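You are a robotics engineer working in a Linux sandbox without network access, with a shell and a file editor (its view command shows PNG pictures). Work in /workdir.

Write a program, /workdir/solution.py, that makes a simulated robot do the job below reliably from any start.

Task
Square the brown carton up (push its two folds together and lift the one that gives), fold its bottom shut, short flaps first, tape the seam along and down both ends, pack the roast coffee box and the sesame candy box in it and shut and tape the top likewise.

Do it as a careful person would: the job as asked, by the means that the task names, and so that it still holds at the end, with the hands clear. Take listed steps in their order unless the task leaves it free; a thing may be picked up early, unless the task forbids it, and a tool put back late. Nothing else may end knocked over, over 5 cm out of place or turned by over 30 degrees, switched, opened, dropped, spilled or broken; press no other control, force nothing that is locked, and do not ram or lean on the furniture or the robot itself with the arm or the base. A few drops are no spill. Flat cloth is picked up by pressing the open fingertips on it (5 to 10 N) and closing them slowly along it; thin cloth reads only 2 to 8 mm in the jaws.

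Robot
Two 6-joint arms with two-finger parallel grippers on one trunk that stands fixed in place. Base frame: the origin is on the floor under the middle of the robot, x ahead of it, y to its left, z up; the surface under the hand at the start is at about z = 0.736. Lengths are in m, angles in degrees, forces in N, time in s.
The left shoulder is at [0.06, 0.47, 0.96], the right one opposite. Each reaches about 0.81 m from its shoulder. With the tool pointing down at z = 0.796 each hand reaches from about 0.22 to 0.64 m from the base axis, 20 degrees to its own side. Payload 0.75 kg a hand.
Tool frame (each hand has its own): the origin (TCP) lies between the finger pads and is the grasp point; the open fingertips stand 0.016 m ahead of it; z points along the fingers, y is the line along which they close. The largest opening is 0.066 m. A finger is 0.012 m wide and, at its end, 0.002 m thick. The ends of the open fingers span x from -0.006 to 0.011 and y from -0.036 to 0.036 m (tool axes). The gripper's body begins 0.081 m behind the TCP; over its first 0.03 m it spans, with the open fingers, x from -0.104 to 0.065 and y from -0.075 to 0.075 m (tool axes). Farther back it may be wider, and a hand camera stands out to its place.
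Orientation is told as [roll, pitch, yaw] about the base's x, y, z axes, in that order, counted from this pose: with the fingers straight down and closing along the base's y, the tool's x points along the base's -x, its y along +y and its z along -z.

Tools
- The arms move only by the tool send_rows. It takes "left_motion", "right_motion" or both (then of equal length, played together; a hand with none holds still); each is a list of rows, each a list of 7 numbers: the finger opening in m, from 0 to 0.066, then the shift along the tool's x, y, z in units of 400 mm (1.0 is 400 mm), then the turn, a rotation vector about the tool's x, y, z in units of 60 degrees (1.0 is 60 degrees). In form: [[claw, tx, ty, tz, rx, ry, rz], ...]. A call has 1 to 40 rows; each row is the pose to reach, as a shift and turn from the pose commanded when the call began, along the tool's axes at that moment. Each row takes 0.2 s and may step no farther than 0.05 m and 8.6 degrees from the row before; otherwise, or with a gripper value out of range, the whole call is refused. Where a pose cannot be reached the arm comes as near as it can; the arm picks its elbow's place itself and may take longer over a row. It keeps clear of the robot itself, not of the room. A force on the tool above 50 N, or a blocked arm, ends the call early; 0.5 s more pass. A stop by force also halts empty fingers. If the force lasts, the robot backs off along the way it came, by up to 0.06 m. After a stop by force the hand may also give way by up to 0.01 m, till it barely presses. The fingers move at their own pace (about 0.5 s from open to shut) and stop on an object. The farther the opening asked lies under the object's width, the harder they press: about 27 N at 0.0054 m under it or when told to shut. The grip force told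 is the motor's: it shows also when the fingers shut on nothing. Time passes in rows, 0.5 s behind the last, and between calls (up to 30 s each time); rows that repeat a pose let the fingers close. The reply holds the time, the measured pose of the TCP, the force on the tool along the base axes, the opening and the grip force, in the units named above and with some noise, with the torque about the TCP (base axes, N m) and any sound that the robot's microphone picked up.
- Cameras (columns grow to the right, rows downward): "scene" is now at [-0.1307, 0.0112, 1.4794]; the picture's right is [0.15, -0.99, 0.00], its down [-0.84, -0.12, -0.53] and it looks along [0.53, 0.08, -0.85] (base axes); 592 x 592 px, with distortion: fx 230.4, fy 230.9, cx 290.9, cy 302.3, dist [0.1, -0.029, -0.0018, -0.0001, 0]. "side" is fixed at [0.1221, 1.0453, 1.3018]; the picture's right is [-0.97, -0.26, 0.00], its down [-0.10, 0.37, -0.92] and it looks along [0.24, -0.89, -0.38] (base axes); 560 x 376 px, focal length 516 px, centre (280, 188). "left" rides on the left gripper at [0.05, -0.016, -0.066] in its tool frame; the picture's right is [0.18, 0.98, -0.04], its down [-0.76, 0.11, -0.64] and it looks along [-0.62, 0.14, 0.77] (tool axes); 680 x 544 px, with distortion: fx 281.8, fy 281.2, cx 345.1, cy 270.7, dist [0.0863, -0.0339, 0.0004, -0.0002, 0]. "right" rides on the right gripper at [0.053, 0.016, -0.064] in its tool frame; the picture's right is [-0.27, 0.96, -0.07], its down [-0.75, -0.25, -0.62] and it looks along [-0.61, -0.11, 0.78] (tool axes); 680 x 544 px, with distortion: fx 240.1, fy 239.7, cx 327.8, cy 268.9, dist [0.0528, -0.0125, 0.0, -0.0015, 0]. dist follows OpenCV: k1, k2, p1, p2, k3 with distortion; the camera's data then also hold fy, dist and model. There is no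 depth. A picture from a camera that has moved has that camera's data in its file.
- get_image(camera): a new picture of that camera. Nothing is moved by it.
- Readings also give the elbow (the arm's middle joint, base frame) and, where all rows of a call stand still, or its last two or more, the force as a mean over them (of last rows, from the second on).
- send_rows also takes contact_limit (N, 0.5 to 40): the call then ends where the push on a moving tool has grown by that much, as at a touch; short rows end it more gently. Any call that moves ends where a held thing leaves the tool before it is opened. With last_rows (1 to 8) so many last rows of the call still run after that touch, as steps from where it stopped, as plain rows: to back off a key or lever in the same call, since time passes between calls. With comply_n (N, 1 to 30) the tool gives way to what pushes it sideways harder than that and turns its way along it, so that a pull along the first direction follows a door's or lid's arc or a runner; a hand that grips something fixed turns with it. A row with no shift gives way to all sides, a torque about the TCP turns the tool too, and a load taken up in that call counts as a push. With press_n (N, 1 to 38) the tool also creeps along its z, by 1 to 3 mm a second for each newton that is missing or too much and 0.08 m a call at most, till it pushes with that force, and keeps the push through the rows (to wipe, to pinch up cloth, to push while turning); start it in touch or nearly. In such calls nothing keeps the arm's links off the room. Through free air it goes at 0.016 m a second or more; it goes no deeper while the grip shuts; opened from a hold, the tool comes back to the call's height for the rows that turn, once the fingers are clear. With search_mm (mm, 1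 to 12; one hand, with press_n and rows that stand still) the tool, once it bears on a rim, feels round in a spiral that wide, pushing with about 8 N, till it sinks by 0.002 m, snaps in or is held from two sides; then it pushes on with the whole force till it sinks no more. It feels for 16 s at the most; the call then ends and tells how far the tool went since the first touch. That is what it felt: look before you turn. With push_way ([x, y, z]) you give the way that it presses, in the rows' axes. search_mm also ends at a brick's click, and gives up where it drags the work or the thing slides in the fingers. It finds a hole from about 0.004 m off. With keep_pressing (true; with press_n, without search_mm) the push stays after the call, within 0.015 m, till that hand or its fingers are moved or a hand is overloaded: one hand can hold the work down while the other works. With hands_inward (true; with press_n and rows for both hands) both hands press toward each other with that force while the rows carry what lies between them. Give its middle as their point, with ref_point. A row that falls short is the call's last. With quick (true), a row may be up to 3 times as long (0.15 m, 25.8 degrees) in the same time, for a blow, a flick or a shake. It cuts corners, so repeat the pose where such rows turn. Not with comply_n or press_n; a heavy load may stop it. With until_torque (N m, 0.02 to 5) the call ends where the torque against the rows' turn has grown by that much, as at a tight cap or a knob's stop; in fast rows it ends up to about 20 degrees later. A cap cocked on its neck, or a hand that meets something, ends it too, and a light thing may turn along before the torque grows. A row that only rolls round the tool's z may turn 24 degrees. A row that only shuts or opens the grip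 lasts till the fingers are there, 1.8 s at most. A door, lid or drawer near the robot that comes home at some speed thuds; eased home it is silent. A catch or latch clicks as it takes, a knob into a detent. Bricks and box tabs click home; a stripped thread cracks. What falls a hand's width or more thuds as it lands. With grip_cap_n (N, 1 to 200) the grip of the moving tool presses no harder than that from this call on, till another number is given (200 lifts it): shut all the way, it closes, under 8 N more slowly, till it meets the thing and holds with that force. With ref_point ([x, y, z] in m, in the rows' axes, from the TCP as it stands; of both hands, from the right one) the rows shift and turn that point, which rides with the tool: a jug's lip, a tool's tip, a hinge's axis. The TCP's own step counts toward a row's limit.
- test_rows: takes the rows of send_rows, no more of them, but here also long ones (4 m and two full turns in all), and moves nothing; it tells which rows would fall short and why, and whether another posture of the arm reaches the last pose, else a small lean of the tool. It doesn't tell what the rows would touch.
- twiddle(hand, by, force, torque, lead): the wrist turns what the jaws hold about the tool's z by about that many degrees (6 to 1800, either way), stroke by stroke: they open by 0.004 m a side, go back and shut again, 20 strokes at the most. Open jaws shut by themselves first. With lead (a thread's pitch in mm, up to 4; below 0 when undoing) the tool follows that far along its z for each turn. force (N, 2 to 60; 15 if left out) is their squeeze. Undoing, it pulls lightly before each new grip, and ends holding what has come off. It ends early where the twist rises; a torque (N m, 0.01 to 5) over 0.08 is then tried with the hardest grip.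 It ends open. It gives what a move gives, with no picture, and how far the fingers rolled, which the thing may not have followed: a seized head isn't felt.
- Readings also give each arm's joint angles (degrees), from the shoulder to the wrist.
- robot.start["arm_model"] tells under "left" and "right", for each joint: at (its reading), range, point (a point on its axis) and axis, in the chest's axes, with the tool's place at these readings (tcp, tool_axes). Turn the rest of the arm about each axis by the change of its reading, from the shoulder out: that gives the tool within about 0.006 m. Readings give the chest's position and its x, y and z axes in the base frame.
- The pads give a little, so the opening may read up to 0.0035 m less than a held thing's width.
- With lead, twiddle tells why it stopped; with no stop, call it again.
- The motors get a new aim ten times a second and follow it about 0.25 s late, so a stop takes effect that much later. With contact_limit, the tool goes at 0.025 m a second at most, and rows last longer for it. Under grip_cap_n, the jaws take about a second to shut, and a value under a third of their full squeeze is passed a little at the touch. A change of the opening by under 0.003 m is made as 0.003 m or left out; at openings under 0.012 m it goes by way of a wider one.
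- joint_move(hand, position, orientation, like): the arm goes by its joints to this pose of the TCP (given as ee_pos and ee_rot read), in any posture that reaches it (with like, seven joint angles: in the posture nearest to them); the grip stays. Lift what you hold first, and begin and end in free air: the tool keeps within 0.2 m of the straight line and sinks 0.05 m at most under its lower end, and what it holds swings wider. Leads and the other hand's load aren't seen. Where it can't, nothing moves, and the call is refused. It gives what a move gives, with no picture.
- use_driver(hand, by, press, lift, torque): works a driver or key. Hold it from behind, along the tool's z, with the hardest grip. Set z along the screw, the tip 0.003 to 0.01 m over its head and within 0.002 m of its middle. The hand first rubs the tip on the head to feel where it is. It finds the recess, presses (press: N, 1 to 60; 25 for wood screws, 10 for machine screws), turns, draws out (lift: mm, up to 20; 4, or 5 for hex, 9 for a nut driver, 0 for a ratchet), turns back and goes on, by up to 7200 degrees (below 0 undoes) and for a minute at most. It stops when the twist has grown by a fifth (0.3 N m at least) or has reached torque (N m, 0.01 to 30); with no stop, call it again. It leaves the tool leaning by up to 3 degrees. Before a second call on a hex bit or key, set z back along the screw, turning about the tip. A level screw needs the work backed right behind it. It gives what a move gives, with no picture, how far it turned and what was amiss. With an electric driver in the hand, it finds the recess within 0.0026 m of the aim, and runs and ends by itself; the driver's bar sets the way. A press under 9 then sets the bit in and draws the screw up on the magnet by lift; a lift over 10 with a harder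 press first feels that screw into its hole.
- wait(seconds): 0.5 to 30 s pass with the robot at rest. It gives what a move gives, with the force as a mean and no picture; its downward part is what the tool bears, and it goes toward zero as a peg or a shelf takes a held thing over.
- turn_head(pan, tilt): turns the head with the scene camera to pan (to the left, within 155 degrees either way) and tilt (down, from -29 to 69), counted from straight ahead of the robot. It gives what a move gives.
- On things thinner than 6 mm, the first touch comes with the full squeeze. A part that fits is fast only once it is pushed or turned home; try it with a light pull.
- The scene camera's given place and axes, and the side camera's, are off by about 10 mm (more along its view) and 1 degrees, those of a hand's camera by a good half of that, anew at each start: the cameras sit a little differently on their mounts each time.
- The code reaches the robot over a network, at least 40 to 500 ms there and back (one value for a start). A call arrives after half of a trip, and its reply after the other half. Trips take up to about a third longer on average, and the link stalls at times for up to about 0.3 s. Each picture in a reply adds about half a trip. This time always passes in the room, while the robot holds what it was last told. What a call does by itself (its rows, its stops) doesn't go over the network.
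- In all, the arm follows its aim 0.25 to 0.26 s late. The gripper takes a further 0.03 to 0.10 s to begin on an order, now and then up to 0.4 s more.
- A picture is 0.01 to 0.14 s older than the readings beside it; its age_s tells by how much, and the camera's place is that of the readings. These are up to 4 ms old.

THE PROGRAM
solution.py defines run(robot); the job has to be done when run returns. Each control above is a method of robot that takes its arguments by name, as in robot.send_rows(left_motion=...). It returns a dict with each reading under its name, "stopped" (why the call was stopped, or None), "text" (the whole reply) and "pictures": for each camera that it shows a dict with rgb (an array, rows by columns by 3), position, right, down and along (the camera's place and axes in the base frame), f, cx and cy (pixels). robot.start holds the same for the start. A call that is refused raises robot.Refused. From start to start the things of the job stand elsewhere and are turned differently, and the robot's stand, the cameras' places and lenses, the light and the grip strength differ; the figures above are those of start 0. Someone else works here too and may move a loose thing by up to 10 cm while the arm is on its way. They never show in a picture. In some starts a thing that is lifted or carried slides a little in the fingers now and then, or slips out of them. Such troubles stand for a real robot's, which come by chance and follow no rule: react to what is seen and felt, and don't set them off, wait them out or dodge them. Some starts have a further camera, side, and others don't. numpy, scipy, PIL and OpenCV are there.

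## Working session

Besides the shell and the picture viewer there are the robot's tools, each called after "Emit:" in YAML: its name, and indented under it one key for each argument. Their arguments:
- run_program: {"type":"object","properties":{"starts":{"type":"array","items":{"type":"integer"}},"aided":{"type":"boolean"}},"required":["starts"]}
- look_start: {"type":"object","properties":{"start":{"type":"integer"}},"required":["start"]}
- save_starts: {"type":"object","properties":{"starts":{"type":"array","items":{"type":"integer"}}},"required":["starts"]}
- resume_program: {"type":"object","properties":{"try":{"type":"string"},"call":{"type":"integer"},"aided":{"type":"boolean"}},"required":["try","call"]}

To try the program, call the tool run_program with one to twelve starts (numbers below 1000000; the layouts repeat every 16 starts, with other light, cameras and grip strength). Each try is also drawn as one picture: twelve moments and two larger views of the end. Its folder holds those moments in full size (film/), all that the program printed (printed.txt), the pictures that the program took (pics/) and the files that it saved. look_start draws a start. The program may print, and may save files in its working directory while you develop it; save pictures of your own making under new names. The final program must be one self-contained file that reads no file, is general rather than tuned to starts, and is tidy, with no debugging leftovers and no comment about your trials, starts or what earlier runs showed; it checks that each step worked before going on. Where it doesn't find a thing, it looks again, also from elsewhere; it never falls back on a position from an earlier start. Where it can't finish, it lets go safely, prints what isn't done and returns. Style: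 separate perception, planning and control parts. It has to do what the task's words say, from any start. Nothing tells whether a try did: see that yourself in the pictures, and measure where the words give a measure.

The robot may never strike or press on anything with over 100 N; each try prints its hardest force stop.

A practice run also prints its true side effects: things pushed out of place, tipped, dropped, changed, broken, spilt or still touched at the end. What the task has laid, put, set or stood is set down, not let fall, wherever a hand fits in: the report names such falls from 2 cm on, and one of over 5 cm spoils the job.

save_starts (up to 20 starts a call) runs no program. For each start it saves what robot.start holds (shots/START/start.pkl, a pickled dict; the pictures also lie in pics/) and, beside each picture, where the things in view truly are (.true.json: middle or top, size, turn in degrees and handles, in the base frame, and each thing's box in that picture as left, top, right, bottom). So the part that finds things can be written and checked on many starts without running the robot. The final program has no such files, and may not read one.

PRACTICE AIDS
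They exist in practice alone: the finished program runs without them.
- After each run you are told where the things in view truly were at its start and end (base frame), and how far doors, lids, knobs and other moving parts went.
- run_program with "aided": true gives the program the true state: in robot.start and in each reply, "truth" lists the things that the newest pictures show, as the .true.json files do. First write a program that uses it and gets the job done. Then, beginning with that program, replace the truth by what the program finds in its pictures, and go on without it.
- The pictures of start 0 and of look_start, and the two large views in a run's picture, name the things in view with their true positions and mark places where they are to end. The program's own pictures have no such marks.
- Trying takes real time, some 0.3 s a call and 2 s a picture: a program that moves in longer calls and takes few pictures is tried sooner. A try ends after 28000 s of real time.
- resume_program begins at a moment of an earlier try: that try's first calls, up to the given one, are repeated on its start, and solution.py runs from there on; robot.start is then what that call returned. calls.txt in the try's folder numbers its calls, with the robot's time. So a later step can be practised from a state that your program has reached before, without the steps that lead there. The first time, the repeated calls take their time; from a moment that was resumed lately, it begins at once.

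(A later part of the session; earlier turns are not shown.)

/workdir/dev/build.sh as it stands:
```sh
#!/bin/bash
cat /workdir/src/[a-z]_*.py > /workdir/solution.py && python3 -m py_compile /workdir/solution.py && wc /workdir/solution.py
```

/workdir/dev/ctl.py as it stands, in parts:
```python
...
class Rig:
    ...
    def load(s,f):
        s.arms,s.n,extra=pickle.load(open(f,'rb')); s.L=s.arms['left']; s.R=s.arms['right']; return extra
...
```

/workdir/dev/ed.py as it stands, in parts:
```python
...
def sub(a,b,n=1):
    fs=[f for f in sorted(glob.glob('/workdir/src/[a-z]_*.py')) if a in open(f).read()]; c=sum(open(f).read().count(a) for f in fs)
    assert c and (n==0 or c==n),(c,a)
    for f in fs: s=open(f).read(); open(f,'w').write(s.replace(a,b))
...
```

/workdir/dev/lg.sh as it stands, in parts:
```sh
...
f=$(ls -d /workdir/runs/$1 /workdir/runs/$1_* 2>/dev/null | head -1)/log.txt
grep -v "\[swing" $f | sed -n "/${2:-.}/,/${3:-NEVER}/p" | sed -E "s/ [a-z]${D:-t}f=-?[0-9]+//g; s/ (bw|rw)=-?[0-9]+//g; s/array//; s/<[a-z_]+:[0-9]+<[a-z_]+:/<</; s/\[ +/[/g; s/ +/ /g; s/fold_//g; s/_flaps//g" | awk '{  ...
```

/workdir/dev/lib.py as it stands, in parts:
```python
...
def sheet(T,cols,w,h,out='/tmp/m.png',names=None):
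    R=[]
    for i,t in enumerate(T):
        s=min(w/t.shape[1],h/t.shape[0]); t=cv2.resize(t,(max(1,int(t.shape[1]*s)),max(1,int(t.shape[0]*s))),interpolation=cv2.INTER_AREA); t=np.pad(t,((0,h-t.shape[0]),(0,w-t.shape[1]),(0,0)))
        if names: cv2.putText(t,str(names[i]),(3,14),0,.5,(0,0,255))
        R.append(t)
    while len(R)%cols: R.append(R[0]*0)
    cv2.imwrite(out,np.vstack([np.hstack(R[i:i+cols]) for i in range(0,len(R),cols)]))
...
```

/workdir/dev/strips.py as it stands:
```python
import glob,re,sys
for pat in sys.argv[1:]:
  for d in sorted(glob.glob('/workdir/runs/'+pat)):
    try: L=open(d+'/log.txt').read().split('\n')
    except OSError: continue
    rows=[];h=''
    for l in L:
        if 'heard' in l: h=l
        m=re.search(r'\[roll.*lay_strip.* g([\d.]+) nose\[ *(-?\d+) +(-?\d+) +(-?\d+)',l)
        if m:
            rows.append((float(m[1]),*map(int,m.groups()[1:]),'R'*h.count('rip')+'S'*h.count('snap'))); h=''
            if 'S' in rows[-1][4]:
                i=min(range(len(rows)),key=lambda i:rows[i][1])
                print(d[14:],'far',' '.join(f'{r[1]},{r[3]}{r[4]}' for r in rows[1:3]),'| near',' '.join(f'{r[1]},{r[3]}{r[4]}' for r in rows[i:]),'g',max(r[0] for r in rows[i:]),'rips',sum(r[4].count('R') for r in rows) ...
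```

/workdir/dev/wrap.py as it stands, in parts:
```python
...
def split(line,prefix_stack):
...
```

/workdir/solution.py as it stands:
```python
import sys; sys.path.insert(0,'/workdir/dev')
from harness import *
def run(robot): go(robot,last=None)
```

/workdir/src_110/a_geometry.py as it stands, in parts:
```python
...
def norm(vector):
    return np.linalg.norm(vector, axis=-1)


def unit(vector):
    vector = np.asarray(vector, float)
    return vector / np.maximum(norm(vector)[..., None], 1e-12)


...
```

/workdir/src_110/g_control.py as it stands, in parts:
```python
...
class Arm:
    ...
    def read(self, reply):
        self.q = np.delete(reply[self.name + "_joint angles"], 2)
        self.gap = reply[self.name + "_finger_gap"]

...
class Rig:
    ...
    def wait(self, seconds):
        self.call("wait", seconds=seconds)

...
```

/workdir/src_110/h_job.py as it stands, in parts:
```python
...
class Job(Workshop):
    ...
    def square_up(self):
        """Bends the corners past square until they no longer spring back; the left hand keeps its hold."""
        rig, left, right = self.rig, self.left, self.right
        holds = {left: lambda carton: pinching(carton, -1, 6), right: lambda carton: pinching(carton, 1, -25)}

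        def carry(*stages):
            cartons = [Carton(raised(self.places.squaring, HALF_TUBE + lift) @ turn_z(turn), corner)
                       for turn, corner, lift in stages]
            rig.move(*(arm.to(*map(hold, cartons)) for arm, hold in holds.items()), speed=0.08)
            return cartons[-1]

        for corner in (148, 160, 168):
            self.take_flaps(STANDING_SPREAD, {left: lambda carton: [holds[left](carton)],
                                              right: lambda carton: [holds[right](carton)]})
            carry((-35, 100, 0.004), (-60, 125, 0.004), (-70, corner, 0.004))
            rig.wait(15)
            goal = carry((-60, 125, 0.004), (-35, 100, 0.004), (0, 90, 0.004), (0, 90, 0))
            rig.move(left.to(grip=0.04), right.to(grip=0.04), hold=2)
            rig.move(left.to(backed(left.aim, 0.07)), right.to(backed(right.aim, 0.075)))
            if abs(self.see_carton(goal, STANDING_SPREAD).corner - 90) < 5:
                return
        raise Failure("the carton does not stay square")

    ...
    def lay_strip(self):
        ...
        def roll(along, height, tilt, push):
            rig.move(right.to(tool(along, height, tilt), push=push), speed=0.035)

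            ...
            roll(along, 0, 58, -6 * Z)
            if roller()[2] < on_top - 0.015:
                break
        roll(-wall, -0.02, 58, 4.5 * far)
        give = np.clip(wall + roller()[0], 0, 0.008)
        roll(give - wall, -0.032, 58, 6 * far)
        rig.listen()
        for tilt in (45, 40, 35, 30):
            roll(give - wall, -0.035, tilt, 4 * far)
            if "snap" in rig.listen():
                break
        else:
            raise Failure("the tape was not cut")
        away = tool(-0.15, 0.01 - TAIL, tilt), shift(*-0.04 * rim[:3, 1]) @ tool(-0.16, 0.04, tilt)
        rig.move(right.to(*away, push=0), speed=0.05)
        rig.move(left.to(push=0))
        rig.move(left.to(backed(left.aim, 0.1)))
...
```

```bash
cd /workdir/dev; python3 strips.py '110*' | cut -c1-200; python3 ends.py '110*'
```

```text
110_start76 far 117,-44R 116,-14R | near -131,-8 -121,-21R -115,-33R -114,-35S g 23.0 rips 14
110_start76 far 115,-44R 114,-16R | near -131,-11 -121,-21R -116,-32R -114,-35S g 23.0 rips 14
110_start80 far 120,-44R 120,-16R | near -129,-7 -126,-21R -126,-32 -126,-36 -128,-36S g 22.0 rips 14
110_start80 far 121,-44R 120,-15R | near -129,-11 -126,-20R -126,-33 -125,-35 -127,-36S g 22.0 rips 14
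110_start82 far 112,-44 102,-43R | near -138,-13 -122,-22R -115,-33R -113,-36S g 23.8 rips 16
110_start82 far 110,-42R 110,-15 | near -136,-12 -121,-22R -116,-32R -114,-36RSS g 23.6 rips 13
110_start86 far 121,-44R 120,-15R | near -131,-10 -122,-20R -120,-33R -118,-35 -120,-35S g 22.3 rips 13
110_start86 far 121,-41R 119,-14R | near -128,-6 -122,-18R -121,-32 -120,-35R -120,-33S g 22.3 rips 14
110_start87 far 121,-42R 120,-16R | near -130,-13 -125,-23R -124,-33 -124,-36 -125,-36S g 21.9 rips 13
110_start87 far 122,-46R 120,-14R | near -126,-11 -122,-19R -122,-34R -122,-36 -124,-36S g 21.9 rips 15
110_start88 far 121,-45R 121,-16R | near -125,-13 -123,-20R -122,-35R -122,-36 -124,-37S g 22.0 rips 13
110_start88 far 121,-44R 119,-16R | near -129,-13 -125,-21R -124,-34 -123,-36R -125,-35S g 22.0 rips 14
110_start89 far 115,-43R 115,-15R | near -130,-11 -121,-21R -114,-32 -112,-35S g 22.8 rips 13
110_start89 far 114,-44R 114,-16R | near -133,-11 -120,-22R -114,-33R -113,-35S g 22.8 rips 14
110_start90 far 115,-45R 114,-17R | near -132,-6 -123,-23R -116,-34R -114,-35S g 23.0 rips 14
110_start90 far 115,-44R 113,-15 | near -134,-12 -122,-22R -116,-34R -114,-35S g 22.7 rips 14
110_start91 far 122,-44 114,-43 | near -128,-10 -123,-22R -119,-33R -120,-36 -120,-37S g 21.9 rips 12
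110_start91 far 120,-44R 119,-16R | near -135,-12 -128,-22R -126,-34R -126,-36 -127,-36S g 22.1 rips 15
110_start92 far 120,-43R 120,-16R | near -124,-12 -120,-16R -118,-34R -117,-36 -120,-35S g 22.2 rips 13
110_start92 far 123,-44R 121,-15R | near -129,-10 -123,-19R -122,-34R -121,-36 -122,-34S g 22.2 rips 14
110_start93 far 115,-42R 114,-16R | near -132,-12 -121,-22 -111,-36R -109,-34S g 23.8 rips 12
110_start93 far 113,-44R 111,-15R | near -134,-11 -120,-21 -113,-32RRS g 23.8 rips 15
110_start93 far  | near -111,-36S g 23.8 rips 0
110_start94 far 121,-44R 122,-19R | near -128,-13 -124,-22R -124,-32 -124,-36 -126,-36S g 21.8 rips 10
110_start94 far 122,-43R 123,-15R | near -125,-13 -122,-19R -121,-32R -121,-35 -122,-36S g 21.8 rips 14
110_start76 near 61 near 104
110_start80 near 42 near 103
110_start82 near 61 near 95
110_start86 near 63 near 107
110_start87 near 42 near 103
110_start88 near 46 near 106
110_start89 near 62 near 102
110_start90 near 70 near 105
110_start91 near 42 near 100
110_start92 near 62 near 104
110_start93 near 67 near 102
110_start94 near 39 near 104
```

View /tmp/m.png

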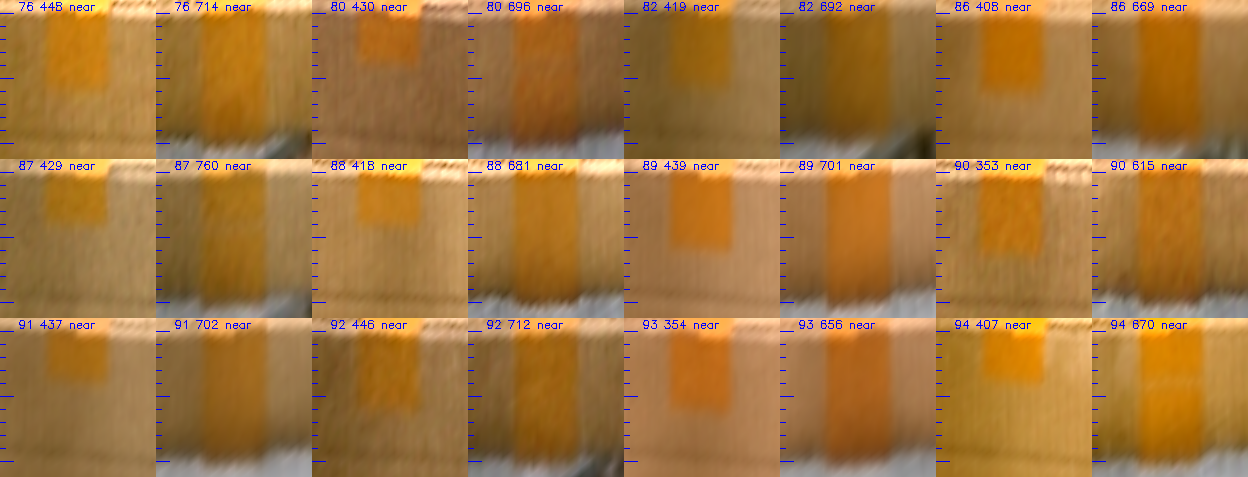

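```bash
cd /workdir; for r in runs/110_*; do echo -n "${r#runs/110_} "; grep "see_carton" $r/log.txt | grep -E "\[(square_up|splay|turn_over|check_seal|fold_long_flaps)" | sed -E 's/^[0-9]+ see_carton \[(....)[^]]*\].* c([0-9]+) .*( [lr]w=([0-9]+)).*/\1:\2(\4)/; s/^[0-9]+ see_carton \[(....)[^]]*\].* c([0-9]+) .*/\1:\2/' | tr '\n' ' '; echo; done
```

```text
start76 squa:90(91) spla:89(89) fold:88(89) fold:88(89) chec:88(89) turn:88(89) turn:91(89) spla:90(89) spla:91(89) fold:92(89) fold:91(89) chec:91(89) 
start80 squa:88(90) spla:88(88) fold:87(87) fold:85(88) chec:86(88) turn:87(88) turn:90(88) spla:90(88) spla:90(88) fold:92(88) fold:91(88) chec:92(88) 
start82 squa:89(91) spla:87(88) fold:86(87) fold:85(88) chec:85(88) turn:86(88) turn:91(88) spla:90(88) spla:92(88) fold:92(88) fold:91(88) chec:92(88) 
start86 squa:89(90) spla:89(90) fold:88(89) fold:87(89) chec:88(89) turn:88(89) turn:90(89) spla:89(89) spla:89(89) fold:90(89) fold:90(89) chec:90(89) 
start87 squa:89(90) spla:88(89) fold:88(88) fold:87(88) chec:87(88) turn:87(88) turn:90(88) spla:89(88) spla:90(88) fold:91(88) fold:91(88) chec:91(88) 
start88 squa:89(90) spla:87(88) fold:88(89) fold:88(89) chec:88(89) turn:89(89) turn:89(89) spla:89(89) spla:89(89) fold:90(89) fold:90(89) chec:91(89) 
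start89 squa:89(91) spla:89(90) fold:86(87) fold:86(88) chec:87 turn:87(88) turn:91(88) spla:91(88) spla:91(88) fold:92(88) fold:92(88) chec:92(88) 
start90 squa:89(90) spla:89(90) fold:90(90) fold:89(90) chec:92(90) turn:89(90) turn:89(90) spla:88(90) spla:89(90) fold:90(90) fold:90(90) chec:90(90) 
start91 squa:91(93) spla:90(92) fold:88(89) fold:85(87) chec:86(87) turn:86(87) turn:91(87) spla:91(87) spla:90(87) fold:92(87) fold:91(87) chec:92(87) 
start92 squa:90(91) spla:89(90) fold:87(89) fold:86(89) chec:87(89) turn:88(89) turn:90(89) spla:89(89) spla:90(89) fold:91(89) fold:91(89) chec:91(89) 
start93 squa:89(90) spla:89(89) fold:87(88) fold:86(87) chec:86(88) turn:87(88) turn:91(88) spla:90(88) spla:91(88) fold:92(88) fold:92(87) chec:93(87) 
start94 squa:88(90) spla:88(89) fold:89(89) fold:86(88) chec:87(88) turn:86(88) turn:91(88) spla:91(88) spla:91(88) fold:93(88) fold:92(88) chec:92(88) 
```

```bash
cd /workdir/dev && ls ../runs/110_start90/pics | head -8; ls ../runs/110_start90/pics | wc -l; ls ../view | grep -i leaf; cat > /tmp/t.py <<'E'
import sys; sys.path.insert(0,'/workdir/dev')
from lib import *
import glob
best=[]
for f in glob.glob('/workdir/runs/110_start90/pics/*.json'):
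    if 'true' in f or 'scene' in f: continue
    c=json.load(open(f)); 
    if 'position' not in c: print(c); break
    d=np.array([.656,-.028,.877])-c['position']; 
    if unit(d)@c['along']>.75 and unit(d)[0]>.6: best.append((norm(d),f))
print(sorted(best)[:5])
E
python3 /tmp/t.py
```

```text
000_left.json
000_left.png
000_right.json
000_right.png
000_scene.json
000_scene.png
000_side.json
000_side.png
218
[(np.float64(0.29901688915511115), '/workdir/runs/110_start90/pics/520_right.json'), (np.float64(0.33850654351134774), '/workdir/runs/110_start90/pics/251_right.json'), (np.float64(0.3389105486702944), '/workdir/runs/110_start90/pics/217_right.json'), (np.float64(0.3826640432546544), '/workdir/runs/110_start90/pics/235_right.json'), (np.float64(0.39406692325035353), '/workdir/runs/110_start90/pics/508_right.json')]
```

View /workdir/runs/110_start90/pics/520_right.png

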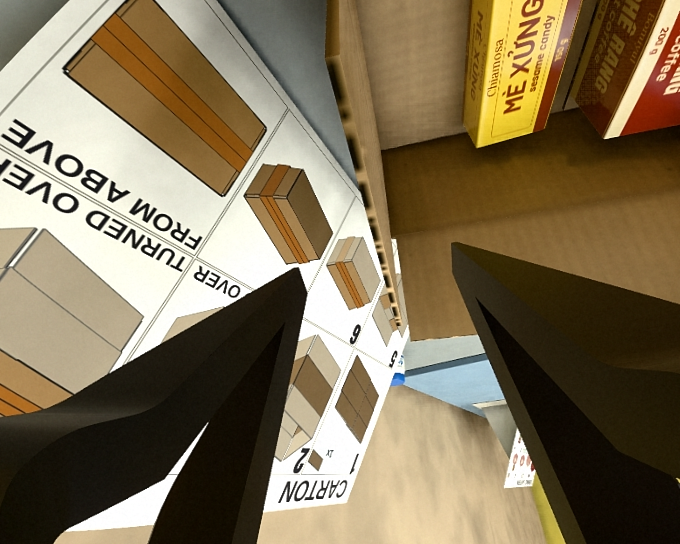

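```bash
cd /workdir; for d in src_074 src_080 src_085 src_094; do echo $d; grep -n "58\b" $d/h_job.py | cut -c1-130; done
```

```text
src_074
400:            return [by_corner(carton.rim, angle) for angle in np.linspace(carton.upper[3], 58, 6)]
505:        self.travel(right, shift(*-0.13 * rim[:3, 1]) @ tool(0.14, 0.02), tool(0.14, -TAIL), tool(0, 0), tool(-wall, -TAIL, 58
529:        for along, tilt in ((-0.03, 25), (-0.08, 45), (-0.105, 58)):
533:            roll(along, 0, 58, -6 * Z)
536:        roll(-wall, -0.022, 58, 4 * far)
537:        roll(-wall, -0.032, 58, 6 * far)
src_080
412:            return [by_corner(carton.rim, angle) for angle in np.linspace(carton.upper[3], 58, 6)]
488:        way = (rolling(rim @ shift(y=-0.13), 0.14, 0.02, 0), rolling(rim, 0.14, -TAIL, 0), rolling(rim, 0, 0, 0), rolling(rim,
544:        for along, tilt in ((-0.03, 25), (-0.08, 45), (-0.105, 58)):
548:            roll(along, 0, 58, -6 * Z)
551:        roll(-wall, -0.022, 58, 4 * far)
552:        roll(-wall, -0.032, 58, 6 * far)
src_085
468:            return [by_corner(carton.rim, angle) for angle in np.linspace(carton.upper[3], 58, 6)]
551:               rolling(rim, 0, 0, 0), rolling(rim, -0.126, -TAIL, 58))
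615:        for along, tilt in ((-0.03, 25), (-0.08, 45), (-0.105, 58)):
619:            roll(along, 0, 58, -6 * Z)
622:        roll(-wall, -0.022, 58, 4 * far)
623:        roll(-wall, -0.032, 58, 6 * far)
src_094
477:            return [by_corner(carton.rim, angle) for angle in np.linspace(carton.upper[3], 58, 6)]
583:               rolling(rim, 0, 0, 0), rolling(rim, -0.126, -TAIL, 58))
664:        for along, tilt in ((-0.03, 25), (-0.08, 45), (-0.105, 58)):
668:            roll(along, 0, 58, -6 * Z)
671:        roll(-wall, -0.02, 58, 4.5 * far)
673:        roll(give - wall, -0.032, 58, 6 * far)
```

```bash
cd /workdir && for r in runs/110_start{76,82,86,91,94}; do grep "\[carry" $r/log.txt | head -1 | sed -E 's/ +/ /g' | cut -c1-170; done; grep -B12 -A3 "does not take" runs/110_start91/log.txt | grep -v "see_\|swing" | sed -E 's/<[a-z_]+:[0-9]+//g; s/ +/ /g' | cut -c1-150; grep "see_held" runs/110_start91/log.txt | cut -c1-160;  grep -A8 "see_held" runs/110_start91/log.txt | sed -n 11,19p | sed -E 's/<[a-z_]+:[0-9]+//g; s/ +/ /g' | cut -c1-150
```

```text
 291 481s [carry:475<square_up:481] l [388 90 976] lag[11 8 0] F[-10 4 -2] g3.2 | r [ 393 -129 978] lag[-9 6 -1] F[ 8 6 -1] g3.5
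 252 396s [carry:475<square_up:481] l [392 90 967] lag[ 7 9 -1] F[-10 6 -3] g3.8 | r [ 392 -129 966] lag[-9 6 0] F[7 6 0] g4.0
 250 453s [carry:475<square_up:481] l [388 90 963] lag[11 8 0] F[-10 6 -1] g3.0 | r [ 393 -129 966] lag[-10 6 -3] F[9 6 0] g3.5
 249 401s [carry:475<square_up:481] l [385 88 962] lag[14 11 2] F[-11 5 -3] g3.2 | r [ 391 -126 964] lag[-8 4 -1] F[ 9 7 -1] g3.3
 250 401s [carry:475<square_up:481] l [388 89 969] lag[11 10 1] F[-11 6 -2] g3.0 | r [ 394 -132 970] lag[-11 9 0] F[ 8 5 -2] g3.0
 359 585s [grip_gun:591] r [ 462 -515 752] lag[ 0 0 -1] F[-2 1 4] g49.9
 360 587s [grip_gun:592] r [ 462 -515 751] lag[1 0 0] F[-3 1 3] g21.9
 361 589s [lift_gun:644] r [ 460 -516 809] lag[3 1 2] F[ 4 2 -10] g21.7 nose[ 450 -410 -90]
 368 599s [lay_strip:702] r [ 519 -204 1073] lag[-1 0 1] F[-6 -2 -6] g21.7 nose[147 -80 -22]
 369 601s [lay_strip:702] r [ 548 -130 1051] lag[1 0 0] F[-7 -5 -6] g21.7 nose[139 0 -43]
 370 602s [roll:697] r [ 536 -125 1049] lag[0 2 2] F[11 4 -1] g21.7 nose[127 -3 -45]
 371 603s [roll:697] r [ 533 -123 1050] lag[ 3 -1 2] F[11 1 -4] g22.1 nose[122 0 -44]
 372 604s [roll:697] r [ 529 -116 1051] lag[ 7 -7 1] F[12 0 -3] g22.6 nose[114 3 -43]
 373 604s [roll:697] r [ 524 -111 1050] lag[ 12 -12 1] F[15 1 -3] g23.4 nose[104 6 -43]
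373 Trying again, because the tape does not take
 374 606s [clear_hand:887] r [ 526 -116 1049] lag[-2 5 1] F[ 1 0 -7] g23.1 nose[108 2 -44]
 375 607s [clear_hand:889] r [ 527 -116 1087] lag[-4 5 -6] F[-7 -4 -7] g22.6 nose[112 5 -7]
367 see_held_gun [bring_gun:654<tape:769] in hand [-3 -1  2] [ 0.9 -6.  -1.7] err [ 6  9 -3] handle [-1  1 -3] sup [0.51] 0.2s
399 see_held_gun [bring_gun:654<tape:769] in hand [-4  0 -1] [-2.  -1.6 -0. ] err [ 0  3 -4] handle [ 1  2 -5] sup [0.52] 0.3s
658 see_held_gun [bring_gun:654<tape:769] in hand [ 0 -1  0] [-0.4 -0.8 -0.2] err [3 4 0] handle [2 4 0] sup [0.63] 0.3s
399 see_held_gun [bring_gun:654] in hand [-4 0 -1] [-2. -1.6 -0. ] err [ 0 3 -4] handle [ 1 2 -5] sup [0.52] 0.3s
 400 656s [lay_strip:702] r [ 522 -200 1074] lag[-2 -1 2] F[-7 -2 -6] g21.7 nose[147 -78 -22]
 401 658s [lay_strip:702] r [ 551 -127 1050] lag[-1 0 2] F[-8 -4 -5] g21.7 nose[140 0 -45]
 402 659s [roll:697] r [ 537 -121 1051] lag[1 0 2] F[10 4 -3] g21.7 nose[125 -2 -45]
 heard 403 rip
 403 660s [roll:697] r [ 534 -119 1050] lag[ 4 -2 3] F[ 8 -2 -6] g21.9 nose[118 -2 -45]
 heard 404 rip
 404 662s [roll:697] r [ 517 -109 1081] lag[ 3 -3 5] F[13 2 -3] g21.9 nose[119 1 -17]
 heard 405 rip
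```

```bash
cd /workdir/dev && python3 - <<'E'
from ed import *
sub("roll(give - wall, -0.032, 58, 6 * far)","roll(give - wall, -0.035, 58, 6 * far)")
sub("roll(give - wall, -0.035, tilt, 4 * far)","roll(give - wall, -0.039, tilt, 4 * far)")
sub("for corner in (148, 160, 168):","for seconds in (15, 20, 30):")
sub("(-70, corner, 0.004))\n            rig.wait(15)","(-70, 148, 0.004))\n            rig.wait(seconds)")
E
cat > fin.py <<'E'
"""end state of unaided runs: last head picture and last right-hand picture"""
from lib import *
import glob
T=[];N=[]
for r in sorted(glob.glob(f'/workdir/runs/{sys.argv[1]}')):
    f=sorted(glob.glob(r+'/pics/*_scene.png'),key=lambda f:int(f.split('/')[-1].split('_')[0]))[-1]; c=json.load(open(f[:-3]+'json')); d=np.array([.385,-.065,.80])-c['position']
    u,v=(int(c[k]+c['f']*(d@c[a])/(d@c['along'])) for k,a in(('cx','right'),('cy','down')))
    T.append(cv2.resize(cv2.imread(f)[v-45:v+45,u-52:u+52],None,fx=3,fy=3,interpolation=cv2.INTER_CUBIC))
    f=sorted(glob.glob(r+'/pics/*_right.png'),key=lambda f:int(f.split('/')[-1].split('_')[0]))[-1]; T.append(cv2.imread(f)[140:400,180:480]); N+=[r.split('start')[-1],'']
sheet(T,6,208,180,names=N)
E
cd ..; dev/build.sh; cd dev; python3 fin.py '110*'
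```

```text
  2644  14349 124987 /workdir/solution.py
```

View /tmp/m.png

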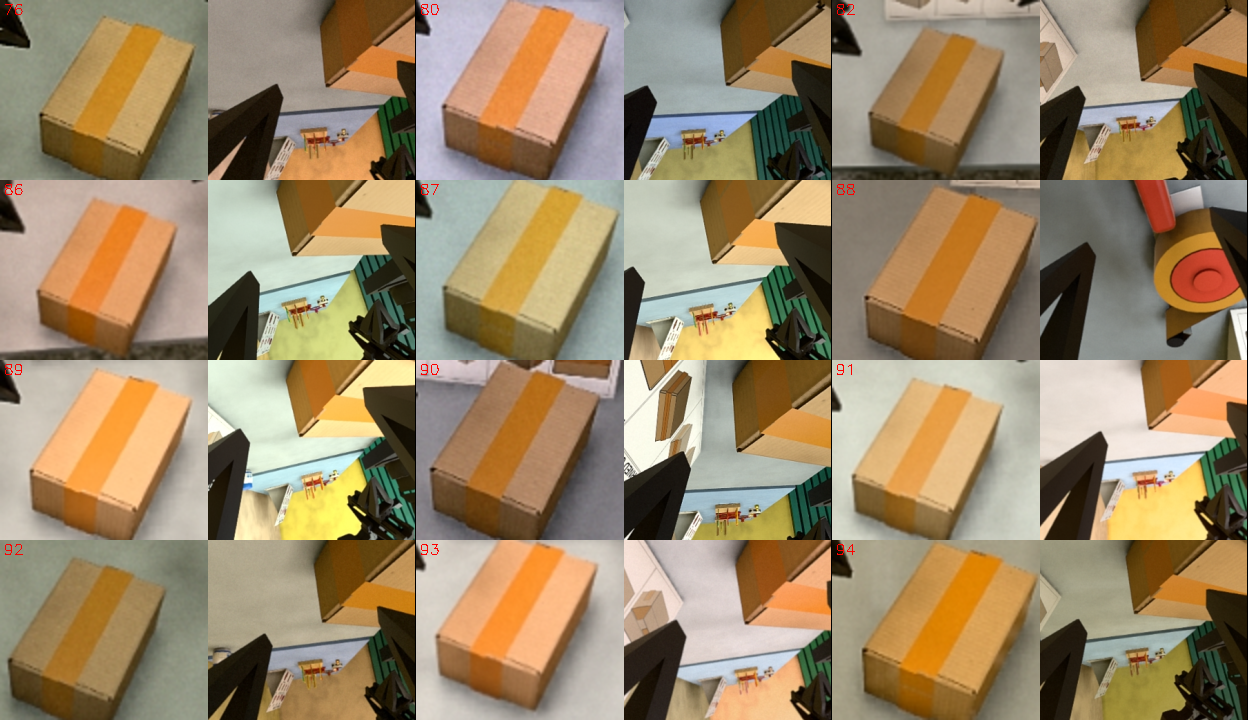

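```bash
cd /workdir/dev && python3 - <<'E'
s=open('fin.py').read()
s=s.replace("f=sorted(glob.glob(r+'/pics/*_right.png'),key=lambda f:int(f.split('/')[-1].split('_')[0]))[-1]; T.append(cv2.imread(f)[140:400,180:480])","f=[f for f in sorted(glob.glob(r+'/pics/*_right.png'),key=lambda f:int(f.split('/')[-1].split('_')[0])) if json.load(open(f[:-3]+'json'))['along'][1]>.4][-1]; T.append(cv2.imread(f)[70:330,250:550])")
open('fin.py','w').write(s)
E
cd ..; cp -r src src_111; head -30 solution.py
```

```text
import re
from contextlib import suppress
from copy import copy
from dataclasses import dataclass, replace
from itertools import cycle, product, takewhile

import cv2
import numpy as np
from scipy.ndimage import gaussian_filter1d, map_coordinates
from scipy.optimize import least_squares
from scipy.spatial.transform import Rotation

# ----------------------------------------------------------------------------
# Geometry: poses are 4x4 matrices, lengths in metres, angles in degrees
# ----------------------------------------------------------------------------

X, Y, Z = np.eye(3)
HANDS = ("left", "right")
TOOL_DOWN = np.diag([-1.0, 1.0, -1.0])


def sin(angle):
    return np.sin(np.radians(angle))


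def cos(angle):
    return np.cos(np.radians(angle))


def atan2(y, x):
```

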